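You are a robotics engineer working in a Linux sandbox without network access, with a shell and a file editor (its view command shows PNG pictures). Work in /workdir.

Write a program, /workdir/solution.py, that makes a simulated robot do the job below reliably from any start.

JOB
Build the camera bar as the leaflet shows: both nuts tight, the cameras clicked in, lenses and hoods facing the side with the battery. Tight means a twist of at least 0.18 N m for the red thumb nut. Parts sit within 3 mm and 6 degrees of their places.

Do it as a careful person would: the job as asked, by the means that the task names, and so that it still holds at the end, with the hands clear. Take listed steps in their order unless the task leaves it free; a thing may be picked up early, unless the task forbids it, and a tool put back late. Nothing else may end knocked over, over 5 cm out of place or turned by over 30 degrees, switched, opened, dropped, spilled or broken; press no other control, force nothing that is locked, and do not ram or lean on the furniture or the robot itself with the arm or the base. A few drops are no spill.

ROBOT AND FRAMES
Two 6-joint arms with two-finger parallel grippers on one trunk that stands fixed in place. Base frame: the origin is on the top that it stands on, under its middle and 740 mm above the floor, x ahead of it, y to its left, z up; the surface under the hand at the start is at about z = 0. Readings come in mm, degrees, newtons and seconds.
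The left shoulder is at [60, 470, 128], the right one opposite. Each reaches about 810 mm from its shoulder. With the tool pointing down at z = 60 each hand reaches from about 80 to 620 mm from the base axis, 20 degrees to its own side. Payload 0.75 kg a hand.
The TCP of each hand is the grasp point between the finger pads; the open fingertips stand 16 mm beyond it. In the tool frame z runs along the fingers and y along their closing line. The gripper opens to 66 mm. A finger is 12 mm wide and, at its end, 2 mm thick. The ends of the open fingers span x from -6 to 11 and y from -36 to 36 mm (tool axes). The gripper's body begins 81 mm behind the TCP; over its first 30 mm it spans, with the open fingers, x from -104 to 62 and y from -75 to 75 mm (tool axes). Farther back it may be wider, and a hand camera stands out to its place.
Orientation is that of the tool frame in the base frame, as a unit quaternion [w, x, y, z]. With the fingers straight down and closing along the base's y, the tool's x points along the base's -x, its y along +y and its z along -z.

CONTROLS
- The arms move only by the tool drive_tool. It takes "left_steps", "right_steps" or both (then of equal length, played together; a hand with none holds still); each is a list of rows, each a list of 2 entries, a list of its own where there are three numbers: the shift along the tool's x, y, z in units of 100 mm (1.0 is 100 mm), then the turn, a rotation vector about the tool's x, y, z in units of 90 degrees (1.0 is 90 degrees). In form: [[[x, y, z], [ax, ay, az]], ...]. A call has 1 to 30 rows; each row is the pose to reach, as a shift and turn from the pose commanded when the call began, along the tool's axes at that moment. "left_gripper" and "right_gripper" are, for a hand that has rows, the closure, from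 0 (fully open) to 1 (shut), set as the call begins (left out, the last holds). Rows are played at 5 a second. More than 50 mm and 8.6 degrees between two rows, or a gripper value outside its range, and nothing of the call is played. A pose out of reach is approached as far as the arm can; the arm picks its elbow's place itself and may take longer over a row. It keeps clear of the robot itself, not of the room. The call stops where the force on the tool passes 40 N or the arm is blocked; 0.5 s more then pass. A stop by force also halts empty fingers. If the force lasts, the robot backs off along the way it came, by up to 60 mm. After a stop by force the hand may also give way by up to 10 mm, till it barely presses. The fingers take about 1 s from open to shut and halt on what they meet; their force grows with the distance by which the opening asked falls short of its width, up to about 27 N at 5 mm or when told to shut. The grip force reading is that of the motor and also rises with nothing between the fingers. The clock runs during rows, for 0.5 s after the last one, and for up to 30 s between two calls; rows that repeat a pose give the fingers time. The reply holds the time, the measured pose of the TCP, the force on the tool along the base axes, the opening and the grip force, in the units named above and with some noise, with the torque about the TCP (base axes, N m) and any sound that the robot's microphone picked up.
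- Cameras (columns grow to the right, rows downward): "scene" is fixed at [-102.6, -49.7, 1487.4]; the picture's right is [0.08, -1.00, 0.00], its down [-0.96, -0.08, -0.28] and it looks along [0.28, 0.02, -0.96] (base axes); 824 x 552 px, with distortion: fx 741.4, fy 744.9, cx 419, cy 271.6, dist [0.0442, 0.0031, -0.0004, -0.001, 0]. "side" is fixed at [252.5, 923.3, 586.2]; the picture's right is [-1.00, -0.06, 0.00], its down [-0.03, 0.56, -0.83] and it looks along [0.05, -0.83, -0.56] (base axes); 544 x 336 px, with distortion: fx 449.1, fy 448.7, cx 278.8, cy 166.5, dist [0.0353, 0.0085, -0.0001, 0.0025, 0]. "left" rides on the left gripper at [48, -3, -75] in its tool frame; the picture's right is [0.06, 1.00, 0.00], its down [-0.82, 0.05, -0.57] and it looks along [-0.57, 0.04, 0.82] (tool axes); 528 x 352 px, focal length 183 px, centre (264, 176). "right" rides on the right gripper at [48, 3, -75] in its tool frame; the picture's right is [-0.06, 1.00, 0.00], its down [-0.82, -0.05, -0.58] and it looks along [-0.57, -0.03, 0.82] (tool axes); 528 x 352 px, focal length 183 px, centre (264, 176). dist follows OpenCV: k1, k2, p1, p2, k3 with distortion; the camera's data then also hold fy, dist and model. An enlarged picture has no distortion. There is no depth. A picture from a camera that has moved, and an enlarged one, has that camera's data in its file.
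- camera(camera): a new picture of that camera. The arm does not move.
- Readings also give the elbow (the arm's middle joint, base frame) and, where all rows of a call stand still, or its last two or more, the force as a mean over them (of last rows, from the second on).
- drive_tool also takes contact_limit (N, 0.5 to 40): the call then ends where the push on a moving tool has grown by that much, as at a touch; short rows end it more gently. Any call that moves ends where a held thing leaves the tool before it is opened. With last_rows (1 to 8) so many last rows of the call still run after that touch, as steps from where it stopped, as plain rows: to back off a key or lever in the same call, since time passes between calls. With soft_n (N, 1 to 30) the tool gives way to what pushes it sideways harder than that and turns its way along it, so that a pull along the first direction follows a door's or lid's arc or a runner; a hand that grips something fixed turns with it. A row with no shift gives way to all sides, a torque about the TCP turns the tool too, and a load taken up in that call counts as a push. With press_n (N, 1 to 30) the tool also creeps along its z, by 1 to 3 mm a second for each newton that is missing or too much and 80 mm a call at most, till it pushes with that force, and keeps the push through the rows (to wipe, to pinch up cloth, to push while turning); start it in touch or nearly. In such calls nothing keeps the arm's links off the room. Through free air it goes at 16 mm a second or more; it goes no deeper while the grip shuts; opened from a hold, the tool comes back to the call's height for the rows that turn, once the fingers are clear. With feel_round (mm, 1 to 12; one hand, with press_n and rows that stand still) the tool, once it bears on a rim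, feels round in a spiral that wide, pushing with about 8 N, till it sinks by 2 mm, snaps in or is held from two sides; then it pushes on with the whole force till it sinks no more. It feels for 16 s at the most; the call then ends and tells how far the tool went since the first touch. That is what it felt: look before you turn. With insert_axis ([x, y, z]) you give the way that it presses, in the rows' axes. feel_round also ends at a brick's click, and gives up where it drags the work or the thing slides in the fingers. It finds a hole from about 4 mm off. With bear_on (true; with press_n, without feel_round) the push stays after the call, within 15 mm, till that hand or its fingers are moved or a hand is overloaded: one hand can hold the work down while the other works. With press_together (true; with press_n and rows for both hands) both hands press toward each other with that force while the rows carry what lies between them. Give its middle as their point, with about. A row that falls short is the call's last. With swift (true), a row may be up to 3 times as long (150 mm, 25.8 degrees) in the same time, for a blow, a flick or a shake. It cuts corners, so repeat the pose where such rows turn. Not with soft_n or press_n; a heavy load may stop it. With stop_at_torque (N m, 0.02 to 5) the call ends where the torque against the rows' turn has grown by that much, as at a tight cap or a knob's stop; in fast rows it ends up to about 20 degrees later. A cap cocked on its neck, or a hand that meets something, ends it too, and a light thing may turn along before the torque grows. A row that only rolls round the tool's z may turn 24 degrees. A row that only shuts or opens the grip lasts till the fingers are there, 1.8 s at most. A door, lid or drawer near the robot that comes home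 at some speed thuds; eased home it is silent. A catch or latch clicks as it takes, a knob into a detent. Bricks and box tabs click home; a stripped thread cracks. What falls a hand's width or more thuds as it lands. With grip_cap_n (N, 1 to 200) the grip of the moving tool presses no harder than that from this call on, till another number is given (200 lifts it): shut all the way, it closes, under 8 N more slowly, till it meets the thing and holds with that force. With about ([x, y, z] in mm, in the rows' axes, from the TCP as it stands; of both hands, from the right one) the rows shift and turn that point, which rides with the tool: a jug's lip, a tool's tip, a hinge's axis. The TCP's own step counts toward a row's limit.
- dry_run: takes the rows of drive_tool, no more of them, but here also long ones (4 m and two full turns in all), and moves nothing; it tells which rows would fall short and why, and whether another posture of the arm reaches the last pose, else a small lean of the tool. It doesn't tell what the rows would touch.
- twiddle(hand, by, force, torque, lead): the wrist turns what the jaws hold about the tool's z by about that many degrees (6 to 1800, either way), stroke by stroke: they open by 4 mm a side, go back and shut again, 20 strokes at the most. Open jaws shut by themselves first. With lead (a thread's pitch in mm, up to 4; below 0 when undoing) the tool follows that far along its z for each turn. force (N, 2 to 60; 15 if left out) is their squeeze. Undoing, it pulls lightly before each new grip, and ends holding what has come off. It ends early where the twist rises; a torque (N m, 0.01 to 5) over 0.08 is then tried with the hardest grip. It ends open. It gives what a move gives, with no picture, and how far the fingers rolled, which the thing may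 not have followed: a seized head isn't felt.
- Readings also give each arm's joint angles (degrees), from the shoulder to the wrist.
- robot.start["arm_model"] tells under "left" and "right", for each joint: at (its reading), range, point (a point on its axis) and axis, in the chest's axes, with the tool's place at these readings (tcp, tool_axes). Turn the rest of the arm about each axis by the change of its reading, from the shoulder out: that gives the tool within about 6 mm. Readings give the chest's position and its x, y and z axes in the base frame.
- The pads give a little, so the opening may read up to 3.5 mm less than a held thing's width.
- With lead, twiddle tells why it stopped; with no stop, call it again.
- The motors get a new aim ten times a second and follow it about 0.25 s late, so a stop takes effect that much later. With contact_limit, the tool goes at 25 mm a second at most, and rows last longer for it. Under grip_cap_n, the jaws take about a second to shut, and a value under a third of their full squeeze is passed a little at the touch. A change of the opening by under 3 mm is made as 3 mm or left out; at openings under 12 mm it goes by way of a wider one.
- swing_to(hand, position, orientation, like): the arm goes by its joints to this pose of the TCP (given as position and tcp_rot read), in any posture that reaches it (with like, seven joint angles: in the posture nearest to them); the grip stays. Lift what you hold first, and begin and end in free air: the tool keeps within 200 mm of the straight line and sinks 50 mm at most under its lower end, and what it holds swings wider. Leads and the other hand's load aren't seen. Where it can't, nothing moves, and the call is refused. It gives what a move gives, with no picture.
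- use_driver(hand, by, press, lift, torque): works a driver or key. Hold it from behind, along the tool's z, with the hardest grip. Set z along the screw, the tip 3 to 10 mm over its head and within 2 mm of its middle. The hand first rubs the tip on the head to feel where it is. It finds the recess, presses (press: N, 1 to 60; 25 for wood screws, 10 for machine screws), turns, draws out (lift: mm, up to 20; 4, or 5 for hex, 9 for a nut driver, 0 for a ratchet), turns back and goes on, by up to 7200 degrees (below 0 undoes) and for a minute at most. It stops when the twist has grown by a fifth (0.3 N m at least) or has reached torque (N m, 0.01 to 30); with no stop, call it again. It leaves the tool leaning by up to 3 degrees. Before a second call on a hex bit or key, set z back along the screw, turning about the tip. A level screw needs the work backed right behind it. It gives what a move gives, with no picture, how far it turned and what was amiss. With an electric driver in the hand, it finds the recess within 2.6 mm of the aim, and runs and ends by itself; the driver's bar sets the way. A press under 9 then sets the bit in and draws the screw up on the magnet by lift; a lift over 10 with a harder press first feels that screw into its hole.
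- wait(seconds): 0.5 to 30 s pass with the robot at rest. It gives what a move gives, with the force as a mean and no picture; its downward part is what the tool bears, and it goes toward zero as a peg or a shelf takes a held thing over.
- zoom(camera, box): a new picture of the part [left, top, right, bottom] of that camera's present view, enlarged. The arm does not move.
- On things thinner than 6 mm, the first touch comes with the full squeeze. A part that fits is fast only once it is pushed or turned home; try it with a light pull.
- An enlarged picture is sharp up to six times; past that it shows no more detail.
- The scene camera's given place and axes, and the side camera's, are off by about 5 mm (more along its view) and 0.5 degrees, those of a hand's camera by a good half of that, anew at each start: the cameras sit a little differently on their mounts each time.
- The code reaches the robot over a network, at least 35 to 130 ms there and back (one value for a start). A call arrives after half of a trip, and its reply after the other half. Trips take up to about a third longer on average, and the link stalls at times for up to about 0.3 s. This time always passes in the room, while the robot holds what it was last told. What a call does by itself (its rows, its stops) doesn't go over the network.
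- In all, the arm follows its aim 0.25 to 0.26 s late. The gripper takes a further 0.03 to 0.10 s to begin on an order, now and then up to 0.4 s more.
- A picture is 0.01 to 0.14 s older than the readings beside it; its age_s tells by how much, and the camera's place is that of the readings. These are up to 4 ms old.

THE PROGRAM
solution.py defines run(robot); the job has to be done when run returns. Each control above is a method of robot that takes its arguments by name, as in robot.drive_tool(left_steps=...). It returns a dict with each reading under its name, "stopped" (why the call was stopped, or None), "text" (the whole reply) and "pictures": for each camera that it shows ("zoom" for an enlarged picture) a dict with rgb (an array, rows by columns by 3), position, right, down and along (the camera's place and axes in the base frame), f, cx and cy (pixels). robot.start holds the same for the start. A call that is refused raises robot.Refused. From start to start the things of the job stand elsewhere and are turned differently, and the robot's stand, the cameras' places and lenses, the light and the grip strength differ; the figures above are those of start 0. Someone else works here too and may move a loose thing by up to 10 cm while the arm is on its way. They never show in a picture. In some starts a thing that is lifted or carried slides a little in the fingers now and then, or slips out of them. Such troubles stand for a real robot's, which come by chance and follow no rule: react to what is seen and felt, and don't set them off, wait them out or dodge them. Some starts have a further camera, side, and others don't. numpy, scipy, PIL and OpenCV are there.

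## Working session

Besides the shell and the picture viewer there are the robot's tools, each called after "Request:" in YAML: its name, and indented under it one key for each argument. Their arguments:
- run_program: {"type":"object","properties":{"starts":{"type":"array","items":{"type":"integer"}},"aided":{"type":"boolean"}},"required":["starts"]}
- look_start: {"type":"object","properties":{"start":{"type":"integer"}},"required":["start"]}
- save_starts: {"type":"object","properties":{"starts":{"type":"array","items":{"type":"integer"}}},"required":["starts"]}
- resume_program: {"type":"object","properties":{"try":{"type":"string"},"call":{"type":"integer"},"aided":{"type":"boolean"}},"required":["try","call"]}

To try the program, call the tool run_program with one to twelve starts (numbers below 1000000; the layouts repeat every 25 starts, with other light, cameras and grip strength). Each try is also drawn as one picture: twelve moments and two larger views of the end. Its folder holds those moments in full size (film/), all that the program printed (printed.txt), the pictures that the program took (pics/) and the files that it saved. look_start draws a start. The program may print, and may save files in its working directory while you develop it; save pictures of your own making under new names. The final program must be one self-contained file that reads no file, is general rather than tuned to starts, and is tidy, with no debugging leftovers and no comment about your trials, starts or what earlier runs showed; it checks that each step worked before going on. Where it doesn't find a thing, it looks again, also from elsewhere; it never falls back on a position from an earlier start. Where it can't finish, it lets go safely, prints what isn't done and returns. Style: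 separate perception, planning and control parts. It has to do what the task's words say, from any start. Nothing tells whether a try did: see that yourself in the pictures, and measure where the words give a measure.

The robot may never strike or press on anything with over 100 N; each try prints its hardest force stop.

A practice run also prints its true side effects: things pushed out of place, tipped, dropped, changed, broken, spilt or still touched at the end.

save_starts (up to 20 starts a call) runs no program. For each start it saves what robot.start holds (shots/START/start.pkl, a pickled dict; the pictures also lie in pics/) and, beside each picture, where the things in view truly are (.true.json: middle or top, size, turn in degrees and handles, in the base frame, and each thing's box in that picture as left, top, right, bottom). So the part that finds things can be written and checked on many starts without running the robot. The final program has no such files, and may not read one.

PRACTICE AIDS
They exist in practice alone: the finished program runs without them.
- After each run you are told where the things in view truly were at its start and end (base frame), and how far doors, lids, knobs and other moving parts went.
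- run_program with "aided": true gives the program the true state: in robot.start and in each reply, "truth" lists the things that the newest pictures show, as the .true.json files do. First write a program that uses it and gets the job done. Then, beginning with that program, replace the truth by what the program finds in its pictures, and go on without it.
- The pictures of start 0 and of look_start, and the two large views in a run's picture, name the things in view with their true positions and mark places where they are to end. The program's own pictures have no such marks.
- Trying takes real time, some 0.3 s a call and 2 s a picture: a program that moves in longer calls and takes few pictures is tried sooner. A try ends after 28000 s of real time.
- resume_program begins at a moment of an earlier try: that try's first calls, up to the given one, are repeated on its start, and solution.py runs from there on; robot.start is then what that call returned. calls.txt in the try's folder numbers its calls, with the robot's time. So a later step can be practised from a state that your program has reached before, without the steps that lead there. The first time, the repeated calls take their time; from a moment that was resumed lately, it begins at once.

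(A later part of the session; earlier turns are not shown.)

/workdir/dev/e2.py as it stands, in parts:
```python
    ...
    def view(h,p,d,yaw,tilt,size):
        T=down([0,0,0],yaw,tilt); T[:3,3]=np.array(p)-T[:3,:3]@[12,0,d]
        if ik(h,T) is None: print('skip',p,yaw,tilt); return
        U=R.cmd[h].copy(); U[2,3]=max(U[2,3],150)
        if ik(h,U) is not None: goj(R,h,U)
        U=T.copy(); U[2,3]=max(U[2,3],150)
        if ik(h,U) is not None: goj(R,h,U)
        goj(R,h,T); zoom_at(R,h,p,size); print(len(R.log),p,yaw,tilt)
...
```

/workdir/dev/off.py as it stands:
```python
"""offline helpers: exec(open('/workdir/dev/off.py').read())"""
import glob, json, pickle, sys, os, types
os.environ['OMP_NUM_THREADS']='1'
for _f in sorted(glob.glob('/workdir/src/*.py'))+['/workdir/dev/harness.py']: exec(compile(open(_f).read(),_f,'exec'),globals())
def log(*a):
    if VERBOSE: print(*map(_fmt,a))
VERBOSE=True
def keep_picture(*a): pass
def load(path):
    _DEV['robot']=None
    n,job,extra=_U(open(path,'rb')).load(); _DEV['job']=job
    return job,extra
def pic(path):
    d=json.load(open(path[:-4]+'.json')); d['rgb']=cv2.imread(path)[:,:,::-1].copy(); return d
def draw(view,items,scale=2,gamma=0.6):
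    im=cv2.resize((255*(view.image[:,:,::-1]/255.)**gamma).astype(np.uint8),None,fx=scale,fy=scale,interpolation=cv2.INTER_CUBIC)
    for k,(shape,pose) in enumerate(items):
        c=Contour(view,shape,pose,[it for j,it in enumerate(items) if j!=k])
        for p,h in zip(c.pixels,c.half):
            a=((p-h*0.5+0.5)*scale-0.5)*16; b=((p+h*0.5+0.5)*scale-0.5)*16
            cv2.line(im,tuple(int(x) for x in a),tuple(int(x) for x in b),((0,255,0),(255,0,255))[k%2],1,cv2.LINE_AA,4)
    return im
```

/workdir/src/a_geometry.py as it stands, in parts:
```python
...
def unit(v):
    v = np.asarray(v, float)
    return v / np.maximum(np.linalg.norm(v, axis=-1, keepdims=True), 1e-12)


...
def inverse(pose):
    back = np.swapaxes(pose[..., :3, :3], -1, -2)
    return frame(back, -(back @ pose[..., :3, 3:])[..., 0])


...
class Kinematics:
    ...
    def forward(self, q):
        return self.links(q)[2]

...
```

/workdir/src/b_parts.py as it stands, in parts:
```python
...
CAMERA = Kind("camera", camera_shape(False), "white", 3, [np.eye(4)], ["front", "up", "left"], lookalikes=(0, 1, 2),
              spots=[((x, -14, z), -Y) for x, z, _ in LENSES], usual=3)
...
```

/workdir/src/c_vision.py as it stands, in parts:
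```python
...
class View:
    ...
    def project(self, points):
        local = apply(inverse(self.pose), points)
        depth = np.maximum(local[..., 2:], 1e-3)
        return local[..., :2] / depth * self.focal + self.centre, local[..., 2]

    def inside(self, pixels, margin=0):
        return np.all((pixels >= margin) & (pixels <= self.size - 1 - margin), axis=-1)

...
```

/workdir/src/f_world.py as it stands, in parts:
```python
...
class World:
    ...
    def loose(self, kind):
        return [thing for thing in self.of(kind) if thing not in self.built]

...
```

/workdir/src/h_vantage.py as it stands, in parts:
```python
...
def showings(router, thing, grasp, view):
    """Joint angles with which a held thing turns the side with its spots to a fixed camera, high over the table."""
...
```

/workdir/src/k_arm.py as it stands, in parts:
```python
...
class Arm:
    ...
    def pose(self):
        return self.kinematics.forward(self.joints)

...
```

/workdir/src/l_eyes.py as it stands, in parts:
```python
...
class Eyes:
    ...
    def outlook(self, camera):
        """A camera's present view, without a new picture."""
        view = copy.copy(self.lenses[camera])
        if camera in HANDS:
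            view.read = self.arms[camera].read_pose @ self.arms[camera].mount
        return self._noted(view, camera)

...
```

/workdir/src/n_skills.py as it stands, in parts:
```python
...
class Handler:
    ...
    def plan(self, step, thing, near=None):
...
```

View /workdir/pics/v.png

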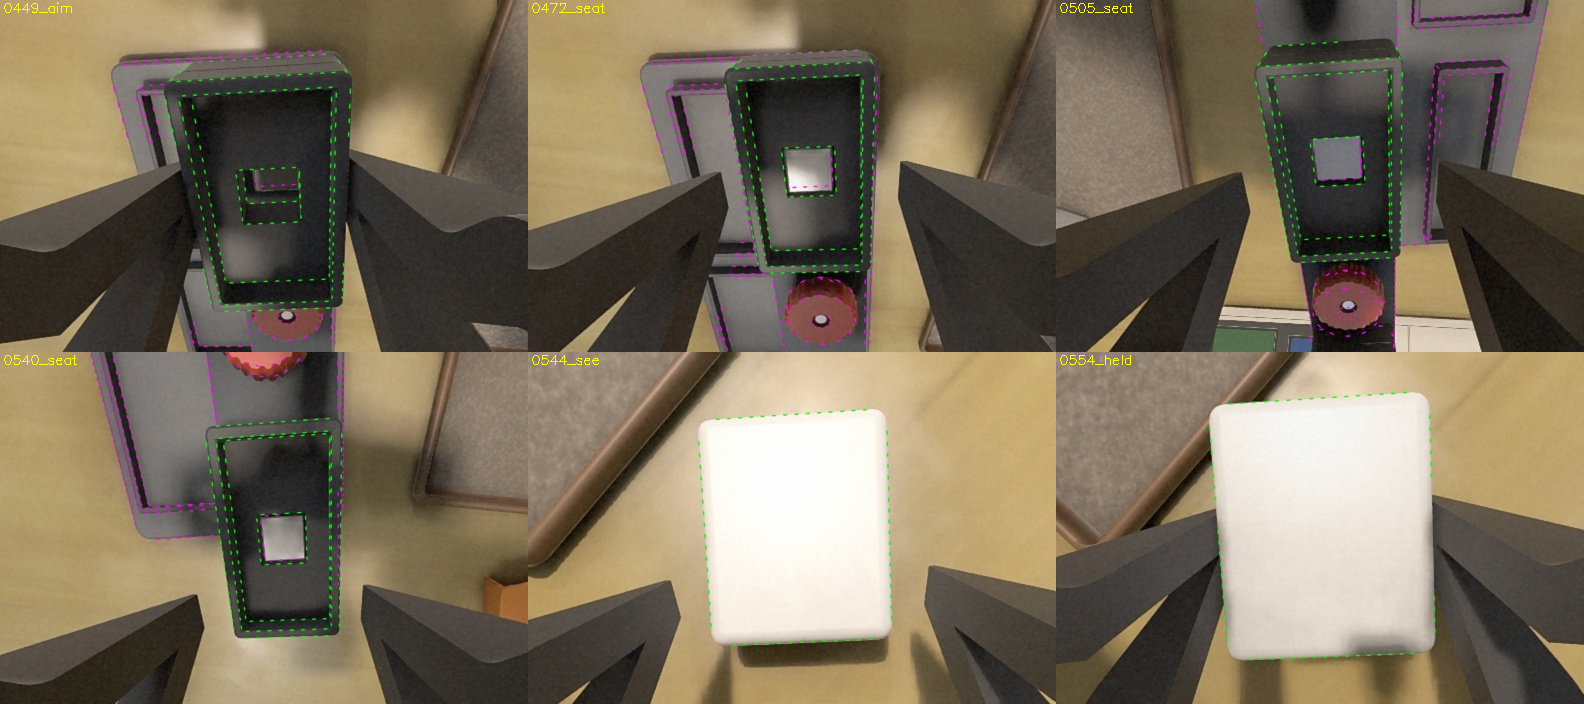

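```bash
cd /workdir; cat > dev/t21.py <<'E'
exec(open('/workdir/dev/off.py').read())
job,_=load('runs/021_start3/state/540.pkl')
w=job.world; step=[s for s in w.steps if s.thing is None][0]
for thing in w.loose(CAMERA):
    t=job.handler.plan(step,thing); arm=job.arms[t.hand]; old=thing.pose
    arm.thing,arm.grasp=thing,t.grasp
    print(thing.options,thing.votes, (t.start@t.grasp.pose)[:3,2], t.grasp.pose[:3,2], (t.start[:3,:3]@CAMERA.spots[0,1]))
    router=job.mover.router(arm); view=job.scout.eyes.outlook('scene'); k=arm.kinematics
    joints = np.random.default_rng(0).uniform((-80, -40, 30, -90, 15, -160), (80, 40, 130, 90, 110, 160), (20000, 6))
    poses = k.forward(joints) @ inverse(t.grasp.pose)
    middles, normals = poses[:, :3, 3], poses[:, :3, :3] @ thing.kind.spots[0, 1]
    facing = (unit(view.pose[:3, 3] - middles) * normals).sum(axis=1)
    a,b,c=(facing > 0.75), (np.abs(middles[:, 2] - 400) < 150), view.inside(view.project(middles)[0], 50)
    print(a.sum(),(a&b).sum(),(a&c).sum(),(a&b&c).sum(), facing[b&c].max(), len(showings(router,thing,t.grasp,view)))
    arm.thing=None
E
python3 dev/t21.py
```

```text
  plan camera [319.66 -541.96 14.01] right cost 8.3 relay tilt 0/0 end [361 -260 18] w 52
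[0, 2] [ 0. -1.  0. -1.] [ 0. -0. -1.] [-0. -1. -0.] [ 0. -0. -1.]
202 0 17 0 0.46398520865516724 0
  plan camera [558.52 -419.47 13.99] right cost 7.3 relay tilt 29/59 end [110 -140 0] w 52
[0, 2] [ 0. -1.  0. -1.] [-0.36  0.34 -0.87] [-0.   -0.87 -0.5 ] [ 0.  0. -1.]
267 0 60 0 0.7484607531569993 0
  plan camera [450.95 -309.11 18.01] right cost 7.8 relay tilt 30/59 end [110 -140 0] w 52
[0, 2] [ 0. -1.  0. -1.] [-0.18 -0.47 -0.87] [-0.   -0.87 -0.5 ] [-0. -0. -1.]
272 1 63 1 0.7541383040173343 1
```

```bash
cd /workdir; wc -l src/*.py dev/harness.py; cat src/a_geometry.py src/b_parts.py
```

```text
   362 src/a_geometry.py
   207 src/b_parts.py
   289 src/c_vision.py
    74 src/d_calibration.py
   163 src/e_survey.py
   109 src/f_world.py
   270 src/g_planner.py
    65 src/h_vantage.py
   185 src/k_arm.py
   116 src/l_eyes.py
   223 src/m_scout.py
   252 src/n_skills.py
    39 src/z_job.py
    67 dev/harness.py
  2421 total
"""Builds the camera bar with two arms.

Lengths are in mm, angles in degrees unless a name says otherwise, poses are 4 x 4 matrices.
The file has five parts: geometry, perception, planning, control and the job itself.
"""
import copy
import itertools

import cv2
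import numpy as np
from scipy.sparse.csgraph import dijkstra
from scipy.spatial import ConvexHull
from scipy.spatial.transform import Rotation

HANDS = ("left", "right")
X, Y, Z = np.eye(3)


class Failure(Exception):
    """A step that cannot be done."""


class Mishap(Exception):
    """Something that did not go as planned, and that a fresh look and another try may mend."""


# ======================================================================================
# GEOMETRY: poses
# ======================================================================================

def unit(v):
    v = np.asarray(v, float)
    return v / np.maximum(np.linalg.norm(v, axis=-1, keepdims=True), 1e-12)


def shift(x=0.0, y=0.0, z=0.0):
    pose = np.eye(4)
    pose[:3, 3] = x, y, z
    return pose


def turn(axis, degrees):
    """A turn about the x (0), y (1) or z (2) axis."""
    c, s = np.cos(np.radians(degrees)), np.sin(np.radians(degrees))
    i, j = (axis + 1) % 3, (axis + 2) % 3
    pose = np.eye(4)
    pose[i, i], pose[i, j], pose[j, i], pose[j, j] = c, -s, s, c
    return pose


def frame(rotation, position):
    pose = np.zeros(np.shape(rotation)[:-2] + (4, 4))
    pose[..., :3, :3], pose[..., :3, 3], pose[..., 3, 3] = rotation, position, 1.0
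    return pose


def inverse(pose):
    back = np.swapaxes(pose[..., :3, :3], -1, -2)
    return frame(back, -(back @ pose[..., :3, 3:])[..., 0])


def apply(pose, points):
    return np.asarray(points, float) @ pose[:3, :3].T + pose[:3, 3]


def rotation_vector(matrix):
    return np.degrees(Rotation.from_matrix(matrix[:3, :3]).as_rotvec())


def nudged(pose, twist):
    """The pose shifted by twist[:3] and turned about its origin by twist[3:], in its parent's axes."""
    spin = cv2.Rodrigues(np.radians(np.asarray(twist[3:], float)))[0]
    return frame(spin @ pose[:3, :3], pose[:3, 3] + twist[:3])


def twist_between(a, b):
    """The twist for which nudged(a, twist) is b."""
    return np.r_[b[:3, 3] - a[:3, 3], rotation_vector(b[:3, :3] @ a[:3, :3].T)]


def gap_between(a, b):
    """Distance and angle between two poses."""
    twist = twist_between(a, b)
    return np.linalg.norm(twist[:3]), np.linalg.norm(twist[3:])


def doubt_in(pose, spreads):
    """The covariance of a twist with these spreads along and about the pose's own axes."""
    axes = np.kron(np.eye(2), pose[:3, :3])
    return axes @ np.diag(np.square(spreads)) @ axes.T


def yaw_of(pose):
    return np.degrees(np.arctan2(pose[1, 0], pose[0, 0]))


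def tilt_between(a, b):
    """The angle between two directions."""
    return np.degrees(np.arccos(np.clip(unit(a) @ unit(b), -1.0, 1.0)))


# ======================================================================================
# GEOMETRY: shapes
# ======================================================================================

class Shape:
    """A rigid thing: convex solids, which hide and obstruct, and the edges that a picture shows.

    An edge runs from a to b between the faces with the outward normals n1 and n2. A rounded edge
    is given by the axis of its rounding and the radius; one without normals is a rod.
    """

    def __init__(self):
        self.solids, self.corners, self._edges, self._table = [], [], [], None

    def solid(self, points):
        points = np.asarray(points, float)
        planes = ConvexHull(points).equations
        self.solids.append(planes[np.unique(planes.round(4), axis=0, return_index=True)[1]])
        self.corners.append(points)
        return self

    def edge(self, a, b, n1, n2, radius=0.0, weight=1.0):
        self._edges.append(np.r_[a, b, n1, n2, radius, weight])
        return self

    def block(self, low, high):
        return self.solid(list(itertools.product(*zip(low, high))))

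    def outline(self, low, high, radius=0.0, corner=0.0, inward=False, top=1.0, sides=1.0, bottom=0.5):
        """The edges of a box, or of a box-shaped hole; corner is the radius of its upright edges."""
        low, high = np.array(low, float), np.array(high, float)
        sign = -1.0 if inward else 1.0
        corner = max(corner, radius)
        for axis in range(3):
            i, j = [k for k in range(3) if k != axis]
            for si, sj in itertools.product((-1, 1), repeat=2):
                weight = sides if axis == 2 else top if sj > 0 else bottom
                if not weight:
                    continue
                rounding = corner if axis == 2 else radius
                a, b = low.copy(), high.copy()
                a[axis] += radius if axis == 2 else corner
                b[axis] -= radius if axis == 2 else corner
                a[i] = b[i] = (high[i] if si > 0 else low[i]) - sign * si * rounding
                a[j] = b[j] = (high[j] if sj > 0 else low[j]) - (sign if axis == 2 else 1) * sj * rounding
                n2 = np.eye(3)[j] * (sign * sj if axis == 2 else 1 if inward else sj)
                self.edge(a, b, np.eye(3)[i] * sign * si, n2, rounding, weight)
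        return self

    def box(self, low, high, radius=0.0, corner=0.0, **weights):
        inset = 0.3 * np.array([max(corner, radius), max(corner, radius), radius])
        self.block(np.add(low, inset), np.subtract(high, inset))
        return self.outline(low, high, radius, corner, **weights)

    def fence(self, middle, inner, outer, z0, z1, radius=0.0, corner=0.0, bottom=0.5):
        """Four walls round an opening; inner and outer are their half sizes."""
        (x, y), (a, b), (c, d) = middle, inner, outer
        c0, d0 = c - 0.3 * corner, d - 0.3 * corner
        for s in (-1, 1):
            self.block((x + s * a, y - d0, z0), (x + s * c0, y + d0, z1))
            self.block((x - c0, y + s * b, z0), (x + c0, y + s * d0, z1))
        self.outline((x - c, y - d, z0), (x + c, y + d, z1), radius, corner, bottom=bottom)
        return self.outline((x - a, y - b, z0), (x + a, y + b, z1), inward=True, sides=0, bottom=0.5)

    def ring(self, middle, radius, normal=Z, inward=False, weight=1.0, count=12):
        normal = np.asarray(normal, float)
        u = unit(np.cross(normal, X if abs(normal[0]) < 0.9 else Y))
        v = np.cross(normal, u)
        half = radius * np.pi / count * 0.8
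        for angle in np.arange(count) * 2 * np.pi / count:
            out = np.cos(angle) * u + np.sin(angle) * v
            along, point = np.cross(normal, out) * half, middle + radius * out
            self.edge(point - along, point + along, -out if inward else out, normal, 0.0, weight)
        return self

    def rod(self, x, y, radius, z0, z1, weight=1.0):
        angles = np.arange(8) * np.pi / 4
        self.solid([(x + 0.97 * radius * np.cos(a), y + 0.97 * radius * np.sin(a), z)
                    for a in angles for z in (z0, z1)])
        return self.edge((x, y, z0), (x, y, z1), (0, 0, 0), (0, 0, 0), radius, weight)

    def add(self, other, pose):
        """Takes in another shape at a pose."""
        self.solids += [planes @ inverse(pose) for planes in other.solids]
        self.corners += [apply(pose, points) for points in other.corners]
        for row in other.edges:
            self.edge(*apply(pose, row[:6].reshape(2, 3)), *row[6:12].reshape(2, 3) @ pose[:3, :3].T, *row[12:])
        return self

    @property
    def edges(self):
        if self._table is None:
            self._table = np.array(self._edges).reshape(-1, 14)
        return self._table

    @property
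    def points(self):
        return np.vstack(self.corners)

    def hides(self, eye, points):
        """Which of the points cannot be seen from the eye; both are in the shape's frame."""
        hidden = np.zeros(len(points), bool)
        rays = points - eye
        for planes in self.solids:
            start = planes[:, :3] @ eye + planes[:, 3]
            slope = rays @ planes[:, :3].T
            slope[np.abs(slope) < 1e-9] = 1e-9
            reach = -start / slope
            enter = np.where(slope < 0, reach, 0.0).max(axis=1)
            leave = np.where(slope > 0, reach, 1.0).min(axis=1)
            hidden |= np.maximum(enter, 0.0) < np.minimum(leave, 1.0)
        return hidden


class Boxes:
    """Oriented boxes that stand for a body in tests for collisions; the poses may have leading axes."""

    def __init__(self, poses, halves):
        self.poses, self.halves = poses, halves

    @classmethod
    def between(cls, *spans, margin=0.0):
        """Boxes from (low corner, high corner) pairs, grown by the margin."""
        spans = np.array(spans, float)
        return cls(np.array([shift(*middle) for middle in spans.mean(axis=1)]),
                   np.abs(spans[:, 1] - spans[:, 0]) / 2 + margin)

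    @classmethod
    def join(cls, *groups):
        return cls(np.concatenate([g.poses for g in groups], axis=-3), np.concatenate([g.halves for g in groups]))

    def at(self, pose):
        return Boxes(pose[..., None, :, :] @ self.poses, self.halves)

    def __getitem__(self, which):
        return Boxes(self.poses[which], self.halves[which])

    def grown(self, margin):
        return Boxes(self.poses, self.halves + margin)

    def shape(self):
        shape, signs = Shape(), np.array(list(itertools.product((-1, 1), repeat=3)))
        for pose, half in zip(self.poses, self.halves):
            shape.solid(apply(pose, signs * half))
        return shape

    def clearance(self, fixed, enough=30.0):
        """For each placing of these boxes, a lower bound of their distance from the fixed ones, up to enough."""
        poses = self.poses.reshape((-1,) + self.poses.shape[-3:])
        result = np.full(len(poses), enough)
        reach = np.einsum("nkij,kj->nki", np.abs(poses[..., :3, :3]), self.halves) + enough
        low, high = poses[..., :3, 3] - reach, poses[..., :3, 3] + reach
        for pose, half in zip(fixed.poses, fixed.halves):
            extent = np.abs(pose[:3, :3]) @ half
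            n, k = np.nonzero(((low < pose[:3, 3] + extent) & (high > pose[:3, 3] - extent)).all(axis=-1))
            if len(n):
                np.minimum.at(result, n, self._apart(inverse(pose) @ poses[n, k], half, self.halves[k]))
        return result.reshape(self.poses.shape[:-3])

    @staticmethod
    def _apart(poses, a, b):
        """The widest gap along any separating axis between an unturned box a and boxes b at the poses."""
        r, t = poses[:, :3, :3], poses[:, :3, 3]
        size = np.abs(r)
        faces = np.maximum(np.abs(t) - a - np.einsum("nij,nj->ni", size, b),
                           np.abs(np.einsum("nij,ni->nj", r, t)) - b - a @ size)
        i, j = [1, 2, 0], [2, 0, 1]
        edges = (np.abs(t[:, j, None] * r[:, i] - t[:, i, None] * r[:, j])
                 - a[i, None] * size[:, j] - a[j, None] * size[:, i]
                 - b[:, None, i] * size[:, :, j] - b[:, None, j] * size[:, :, i])
        edges = np.where(size < 0.999, edges / np.sqrt(np.maximum(1 - r ** 2, 1e-6)), -np.inf)
        return np.maximum(faces.max(axis=1), edges.max(axis=(1, 2)))


# ======================================================================================
# GEOMETRY: the arms
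# ======================================================================================

class Kinematics:
    """One arm: waist, shoulder, elbow, forearm roll, wrist pitch and tool roll."""

    UPPER_ARM, FOREARM, HAND = np.array([59.55, 0.0, 300.0]), 300.0, 199.7
    LINK_TO_TOOL = np.array([[0.0, 0.0, 1.0], [0.0, 1.0, 0.0], [-1.0, 0.0, 0.0]])
    LOW = np.array([-150.0, -60.0, 22.0, -110.0, 8.0, -166.0])
    HIGH = np.array([150.0, 66.0, 160.0, 110.0, 119.0, 166.0])
    UPPER_BOXES = Boxes.between(((-35, -58, 70), (35, 58, 260)), ((-35, -58, 260), (90, 58, 335)))
    FORE_BOXES = Boxes.between(((-35, -58, -35), (110, 58, 35)), ((110, -42, -42), (335, 42, 42)))
    BASE_BOXES = Boxes.join(*(Boxes.between(((-104, -43, 0), (104, 43, 24)), ((-66, -28, 0), (66, 28, 165)))
                              .at(turn(2, angle)) for angle in (0, 45, 90, 135)))

    def __init__(self, hand, start):
        model = start["arm_model"][hand]
        self.hand = hand
        self.shoulder = shift(*np.array(start["chest position"]).round() + model["point"][1])
        sense = np.sign(model["axis"][0][2])
        self.senses = np.array([sense, 1, 1, sense, 1, sense])

    def joints(self, reading):
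        """The joint angles that agree best with the rounded readings of the joints and of the tool's pose."""
        rounded = np.array(reading[self.hand + "_joint angles"])[[0, 1, 3, 4, 5, 6]] * self.senses
        spin = Rotation.from_quat(np.roll(reading[self.hand + "_tcp_rot"], -1)).as_matrix()
        miss = twist_between(self.forward(rounded), frame(spin, reading[self.hand + "_position"]))
        jacobian, noise = self.jacobian(rounded), np.diag([0.09] * 3 + [0.04] * 3) / 0.03
        return rounded + jacobian.T @ np.linalg.solve(jacobian @ jacobian.T + noise ** 2, miss)

    def jacobian(self, q, point=(0, 0, 0)):
        """The twist at a point of the tool for a degree of each joint."""
        here, *moved = self.forward(q + 0.01 * np.eye(7, 6, -1)) @ shift(*point)
        return np.array([twist_between(here, pose) for pose in moved]).T / 0.01

    @staticmethod
    def _spin(axis, degrees):
        c, s = np.cos(np.radians(degrees)), np.sin(np.radians(degrees))
        i, j = (axis + 1) % 3, (axis + 2) % 3
        matrix = np.zeros(np.shape(degrees) + (3, 3))
        matrix[..., axis, axis] = 1
        matrix[..., i, i], matrix[..., i, j], matrix[..., j, i], matrix[..., j, j] = c, -s, s, c
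        return matrix

    def links(self, q):
        """The poses of the upper arm, the forearm and the tool, for any array of joint angles."""
        q = np.asarray(q, float)
        upper = self.shoulder[:3, :3] @ self._spin(2, q[..., 0]) @ self._spin(1, q[..., 1])
        fore = upper @ self._spin(1, q[..., 2] - 90)
        tool = fore @ self._spin(0, q[..., 3]) @ self._spin(1, q[..., 4]) @ self._spin(0, q[..., 5]) @ self.LINK_TO_TOOL
        elbow = self.shoulder[:3, 3] + upper @ self.UPPER_ARM
        tcp = elbow + fore[..., 0] * self.FOREARM + tool[..., 2] * self.HAND
        return frame(upper, self.shoulder[:3, 3]), frame(fore, elbow), frame(tool, tcp)

    def forward(self, q):
        return self.links(q)[2]

    def body(self, q, in_hand):
        """The boxes of the arm, with those that ride on the tool."""
        upper, fore, tool = self.links(q)
        return Boxes.join(self.UPPER_BOXES.at(upper), self.FORE_BOXES.at(fore), in_hand.at(tool))

    def base(self):
        return self.BASE_BOXES.at(shift(*self.shoulder[:2, 3]))

    def solve(self, tool):
        """The joint angles for any array of tool poses; a pose beyond reach gives a stretched elbow."""
        tool = inverse(self.shoulder) @ tool
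        wrist = tool[..., :3, 3] - tool[..., :3, 2] * self.HAND
        upper, fore = np.linalg.norm(self.UPPER_ARM), self.FOREARM
        crook = np.degrees(np.arctan2(self.UPPER_ARM[0], self.UPPER_ARM[2]))
        span = np.clip(np.linalg.norm(wrist, axis=-1), 20.0, upper + fore - 1e-6)
        rise = np.degrees(np.arctan2(wrist[..., 2], np.hypot(wrist[..., 0], wrist[..., 1])))
        waist = np.degrees(np.arctan2(wrist[..., 1], wrist[..., 0]))
        shoulder = 90 - rise - crook - np.degrees(np.arccos((upper ** 2 + span ** 2 - fore ** 2) / (2 * upper * span)))
        elbow = 180 + crook - np.degrees(np.arccos((upper ** 2 + fore ** 2 - span ** 2) / (2 * upper * fore)))
        forearm = self._spin(2, waist) @ self._spin(1, shoulder + elbow - 90)
        m = np.swapaxes(forearm, -1, -2) @ tool[..., :3, :3] @ self.LINK_TO_TOOL.T
        hand = np.degrees([np.arctan2(m[..., 1, 0], -m[..., 2, 0]), np.arccos(np.clip(m[..., 0, 0], -1, 1)),
                           np.arctan2(m[..., 0, 1], m[..., 0, 2])])
        return np.stack([waist, shoulder, elbow, *hand], axis=-1)

    def room(self, q):
        """How many degrees the tightest joint has left; below zero where the pose is not to be used."""
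        return np.minimum(q - self.LOW, self.HIGH - q).min(axis=-1)


# ======================================================================================
# GEOMETRY: the parts, with z up as they are built in, x along the rail and -y to the front
# ======================================================================================

def foot_shape():
    shape = Shape().box((-125, -66, 0), (125, 66, 14), radius=1.6, corner=8.4)
    for x in STUD_X:
        shape.fence((x, RAIL_Y), (10.6, 10.6), (15.3, 15.3), 14, 40, 0.5, 1.7)
    shape.fence((-60, -30), (50.9, 14.9), (53.55, 17.55), 14, 28, 0.1, 1.0)
    return shape.fence((60, -28), (45.9, 25.9), (48.55, 28.55), 14, 24, 0.1, 1.0)


def upright_shape():
    shape = Shape().box((-10, -10, 0), (10, 10, 100), radius=0.3)
    return shape.rod(0, 0, 2.95, 100, 125.3).ring(np.array([0, 0, 126.0]), 2.3, count=8)


def rail_shape():
    shape = Shape().box((-134, -18, 0), (134, 18, 12), corner=4)
    for x in PEG_X:
        shape.box((x - 6.9, -6.9, 12), (x + 6.9, 6.9, 21), radius=0.3)
    for x in STUD_X:
        shape.ring(np.array([x, 0, 12.0]), 3.4, inward=True, count=8).ring(np.array([x, 0, 0.0]), 3.4, -Z, True, count=8)
    return shape


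def nut_shape():
    shape = Shape().rod(0, 0, 12.9, 6, 14).rod(0, 0, 7.5, 0, 6, weight=0.5)
    shape.ring(15 * Z, 12.05, weight=0.6).ring(6 * Z, 12.85, -Z, weight=0.6).ring(0 * Z, 7.5, -Z, weight=0.5)
    return shape.ring(15 * Z, 3.2, inward=True, count=8, weight=2).ring(0 * Z, 3.2, -Z, True, count=8, weight=2)


def cradle_shape():
    shape = Shape().outline((-29.4, -17.4, 0), (29.4, 17.4, 20), radius=0.3, corner=2.2)
    for low, high in (((26.8, -16.8, 0), (28.8, 16.8, 20)), ((-28.8, 14.75, 0), (28.8, 16.8, 20)),
                      ((7.45, -16.8, 0), (28.8, 16.8, 11)), ((-28.8, 7.45, 0), (28.8, 16.8, 11))):
        shape.block(low, high).block(np.multiply(low, (-1, -1, 1)), np.multiply(high, (-1, -1, 1)))
    shape.outline((-26.8, -14.75, 11), (26.8, 14.75, 20), inward=True, sides=0)
    shape.outline((-7.45, -7.45, 0), (7.45, 7.45, 11), inward=True, sides=0, bottom=0)
    for side in (X, -X, Y, -Y):
        along = np.cross(Z, side)
        shape.edge(7.45 * (side - along), 7.45 * (side + along), -side, -Z)
    return shape


def camera_shape(lenses=True):
    shape = Shape().box((-26, -14, 0), (26, 14, 62), radius=4.5, bottom=1.0)
    for x, z, radius in LENSES if lenses else ():
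        shape.ring(np.array([x, -14.3, z]), radius - 1.0, -Y, inward=True, weight=1.5)
    return shape


def hood_shape():
    a, b, wall, roof = 29.4, 24.75, 2.5, 24.8
    shape = Shape().box((-a, -b, roof), (a, b, 27), bottom=0, sides=0).block((-a, b - wall, 0), (a, b, roof))
    shape.edge((wall - a, -b, roof), (a - wall, -b, roof), -Y, -Z).edge((-a, b, 0), (a, b, 0), Y, -Z)
    shape.edge((wall - a, b - wall, 0), (a - wall, b - wall, 0), -Y, -Z)
    for side in (-1, 1):
        outer, inner = side * a, side * (a - wall)
        shape.block((outer, -b, 0), (inner, b, roof))
        shape.edge((outer, -b, 0), (outer, b, 0), side * X, -Z).edge((inner, -b, 0), (inner, b - wall, 0), -side * X, -Z)
        shape.edge((outer, -b, 0), (outer, -b, 27), side * X, -Y).edge((outer, b, 0), (outer, b, 27), side * X, Y)
        shape.edge((inner, -b, 0), (inner, -b, roof), -side * X, -Y)
    return shape


def tray_shape():
    shape = Shape().block((-138, -143, 0), (138, 143, TRAY_FLOOR - 1))
    return shape.fence((0, 0), (136, 141), (140, 145), TRAY_FLOOR, 14, radius=1.5, corner=6)


def leaflet_shape():
    lean = shift(z=6) @ turn(1, 30.5)
    shape = Shape().solid(apply(lean, list(itertools.product((0, 3), (-210, 210), (0, 297)))))
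    for a, b, out in (((0, -210, 0), (0, 210, 0), -Z), ((0, -210, 297), (0, 210, 297), Z),
                      ((0, -210, 0), (0, -210, 297), -Y), ((0, 210, 0), (0, 210, 297), Y)):
        shape.edge(apply(lean, a), apply(lean, b), -lean[:3, 0], lean[:3, :3] @ out)
    return shape.block((20, -210, 0), (190, 210, 4))


def leaflet_boxes():
    sheet = Boxes.between(((-2, -214, 0), (30, 214, 299))).at(shift(z=6) @ turn(1, 30.5))
    return Boxes.join(sheet, Boxes.between(((40, -214, 0), (195, 214, 60)), ((100, -150, 0), (195, 150, 170))))


def finger_shape(opening):
    """Both fingers in the tool's frame, a little larger than they are, for what they hide."""
    shape = Shape()
    outline = [(-6.5, 17.5, -1.2, 3.5), (10, 17.5, -1.2, 3.5), (-22, -25, 2, 23), (22, -25, 2, 23),
               (-32, -50, 4, 29), (31, -48, 4, 29), (-24, -72, 4, 29), (24, -72, 4, 29)]
    for side in (-1, 1):
        shape.solid([(x, side * (opening / 2 + y), z) for x, z, *faces in outline for y in faces])
    return shape


def gripper_boxes(opening):
    """The fingers, the bar that carries them, the motor, the cameras and the wrist in the tool's frame."""
    fingers = [((x0, side * (opening / 2 + inner), z0), (x1, side * (opening / 2 + outer), z1)) for side in (-1, 1)
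               for x0, x1, inner, outer, z0, z1 in (
                   (-6, 9.5, 0, 4.5, 11, 16), (-8, 11, 0.5, 7, 6, 11), (-10, 12, 1, 10, 0, 6), (-14, 15, 1.5, 15, -10, 0),
                   (-18, 18, 2.5, 20, -20, -10), (-24, 24, 3.5, 26.5, -35, -20), (-30, 30, 5, 27, -62, -35),
                   (-22, 21, 5, 27, -71, -62))]
    return Boxes.between(*fingers, ((-22, -76, -96), (20, 76, -71)), ((-40, -27, -133), (15, 27, -96)),
                         ((-113, -24, -141), (-38, 24, -94)), ((20, -10, -92), (63, 10, -70)),
                         ((-32, -32, -225), (32, 32, -133)))


RAIL_Y, STUD_X, PEG_X, TRAY_FLOOR = 36.0, (-56.0, 56.0), (-110.0, 0.0, 110.0), 4.0
LENSES = ((-7.0, 36.0, 10.0), (13.0, 44.0, 5.5), (13.0, 30.0, 5.5))
HALF_TURN = [np.eye(4), turn(2, 180)]
QUARTER_TURNS = [turn(2, angle) for angle in (0, 90, 180, 270)]
LYING = {"up": np.eye(4), "front": turn(0, 90), "back": turn(0, -90), "over": turn(0, 180),
         "left": turn(1, -90), "right": turn(1, 90)}

# Redness, blueness, their spread, and by how much a thing of the colour is at least lighter than what is round it.
COLOURS = {"grey": (0.0, 0.0, 0.13, -9), "dark": (0.0, 0.02, 0.13, -9), "white": (0.0, 0.0, 0.11, 0.35),
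           "metal": (0.0, 0.03, 0.11, 0.3), "cork": (0.1, -0.17, 0.13, -9), "orange": (0.52, -0.68, 0.24, -9),
           "red": (0.75, -0.1, 0.36, -9), "blue": (-0.52, 0.6, 0.36, -9), "green": (-0.48, -0.22, 0.27, -9)}


class Kind:
    """A kind of thing: its looks, the turns that leave it the same, how it can lie and the room it takes.

    rests names the ways to lie, the usual ones first; spans are its boxes' corners, if one box is too coarse.
    lookalikes are the turns that only its spots tell apart: (point, normal) pairs where it lacks its colour.
    """

    def __init__(self, name, shape, colour, count, symmetries, rests=("up",), spans=None, lookalikes=(), spots=(), usual=1):
        self.name, self.shape, self.colour, self.count, self.symmetries = name, shape, colour, count, symmetries
        self.spots, self.usual = np.array(spots, float).reshape(-1, 2, 3), usual
        edges = shape.edges
        reach = edges[:, 12:13] * (1 - np.abs(unit(edges[:, 3:6] - edges[:, :3])))
        ends = np.vstack([edges[:, k:k + 3] + side * reach for k in (0, 3) for side in (-1, 1)] + [shape.points])
        self.low, self.high = ends.min(axis=0), ends.max(axis=0)
        self.middle, self.size = (self.low + self.high) / 2, self.high - self.low
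        self.boxes = spans if isinstance(spans, Boxes) else Boxes.between(*(spans or [(self.low, self.high)]))
        self.rests = {name: shift(z=self.height(LYING[name]) / 2) @ LYING[name] @ shift(*-self.middle) for name in rests}
        self.lookalikes = [np.eye(4)] + [shift(*self.middle) @ turn(axis, 180) @ shift(*-self.middle) for axis in lookalikes]

    def height(self, pose):
        return np.abs(pose[2, :3]) @ self.size

    def resting(self, rest, x, y, z, yaw):
        """The pose of the thing lying on the level z with its middle over (x, y)."""
        return shift(x, y, z) @ turn(2, yaw) @ self.rests[rest]

    def levelled(self, pose, z):
        """The nearest pose at which the thing lies flat on the level z."""
        up = np.eye(3)[np.abs(pose[2, :3]).argmax()]
        up = pose[:3, :3] @ up * np.sign(pose[2, :3] @ up)
        flat = frame(cv2.Rodrigues(unit(np.cross(up, Z)) * np.radians(tilt_between(up, Z)))[0] @ pose[:3, :3], 0.0)
        return shift(*apply(pose, self.middle)[:2], z + self.height(flat) / 2) @ flat @ shift(*-self.middle)

    def alike(self, pose, other):
        """Of the poses that look like this one, the nearest to the other."""
        return max((pose @ s for s in self.symmetries), key=lambda p: np.trace(p[:3, :3].T @ other[:3, :3]))


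FOOT = Kind("foot", foot_shape(), "grey", 1, [np.eye(4)], spans=[
    ((-125, -66, 0), (125, 66, 14)), ((-113.6, -47.6, 14), (-6.4, -12.4, 28)), ((11.4, -56.6, 14), (108.6, 0.6, 24)),
    *(((x - 15.3, RAIL_Y - 15.3, 14), (x + 15.3, RAIL_Y + 15.3, 40)) for x in STUD_X)])
TRAY = Kind("tray", tray_shape(), "cork", 2, HALF_TURN, spans=[
    ((-140, -145, 0), (140, 145, TRAY_FLOOR)), *(((136 * s, -145, 0), (140 * s, 145, 15)) for s in (-1, 1)),
    *(((-140, 141 * s, 0), (140, 145 * s, 15)) for s in (-1, 1))])
LEAFLET = Kind("leaflet", leaflet_shape(), "paper", 1, [np.eye(4)], spans=leaflet_boxes())
HOLDER = Kind("holder", Shape().fence((0, 0), (11, 11), (15, 15), 0, 24), "cork", 2, QUARTER_TURNS)
UPRIGHT = Kind("upright", upright_shape(), "metal", 2, QUARTER_TURNS, ["up", "front"],
               [((-10, -10, 0), (10, 10, 100)), ((-3, -3, 100), (3, 3, 126))])
RAIL = Kind("rail", rail_shape(), "dark", 1, HALF_TURN, ["up", "front", "over"],
            [((-134, -18, 0), (134, 18, 12)), *(((x - 7, -7, 12), (x + 7, 7, 21)) for x in PEG_X)])
NUT = Kind("nut", nut_shape(), "red", 2, [turn(2, angle) for angle in range(0, 360, 15)], ["up", "over", "front"],
           Boxes.join(*(Boxes.between(((-12.6, -5.3, 0), (12.6, 5.3, 15))).at(turn(2, a)) for a in (0, 45, 90, 135))))
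CRADLE = Kind("cradle", cradle_shape(), "dark", 3, HALF_TURN, ["up", "over", "front", "left"])
CAMERA = Kind("camera", camera_shape(False), "white", 3, [np.eye(4)], ["front", "up", "left"], lookalikes=(0, 1, 2),
              spots=[((x, -14, z), -Y) for x, z, _ in LENSES], usual=3)
HOOD = Kind("hood", hood_shape(), "orange", 3, [np.eye(4)], ["up", "over", "back", "front", "left", "right"],
            lookalikes=(2,), spots=[((x, -24.75, 8), -Y) for x in (-12, 0, 12)])
BATTERY = Kind("battery", Shape().box((-50, -14, 0), (50, 14, 64), radius=4.8), "blue", 1, [np.eye(4)],
               ["up", "front", "back", "left"], lookalikes=(2,), spots=[((x, 14, 40), Y) for x in (-25, 0, 25)])
RECORDER = Kind("recorder", Shape().box((-45, -25, 0), (45, 25, 28), radius=2.5), "green", 1, HALF_TURN,
                ["up", "front"])
PARTS = [RAIL, HOOD, BATTERY, RECORDER, NUT, CRADLE, CAMERA, UPRIGHT]


class Step:
    """One step of the leaflet: a kind of part, its place in the foot's frame and the steps whose parts carry it.

    depth is how far it goes down from where it first meets them, entry its pose in the place's frame when it is
    let go, back how far the open hand then draws back, and lean how far the hand may be from upright.
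    """

    def __init__(self, kind, place, depth, carriers=(), entry=np.eye(4), back=34.0, lean=50.0):
        self.kind, self.place, self.depth, self.carriers = kind, place, depth, list(carriers)
        self.entry, self.back, self.lean, self.thing = entry, back, lean, None


def leaflet_steps():
    uprights = [Step(UPRIGHT, shift(x, RAIL_Y, 14), 26) for x in STUD_X]
    rail = Step(RAIL, shift(0, RAIL_Y, 114), 26, uprights)
    nuts = [Step(NUT, shift(x, RAIL_Y, 126), 14, [upright], lean=16) for x, upright in zip(STUD_X, uprights)]
    cradles = [Step(CRADLE, shift(x, RAIL_Y, 126), 9, [rail]) for x in PEG_X]
    cameras = [Step(CAMERA, cradle.place @ shift(z=11), 9, [cradle]) for cradle in cradles]
    hoods = [Step(HOOD, camera.place @ shift(0, -7.6, 37.2), 25, [camera]) for camera in cameras]
    return [*uprights, rail, *nuts, *cradles, *cameras, *hoods,
            Step(RECORDER, shift(60, -28, 14), 10, entry=shift(0, -21.5, 0) @ turn(0, 19) @ shift(0, 25, 0)),
            Step(BATTERY, shift(-60, -30, 14), 14, back=24)]
```

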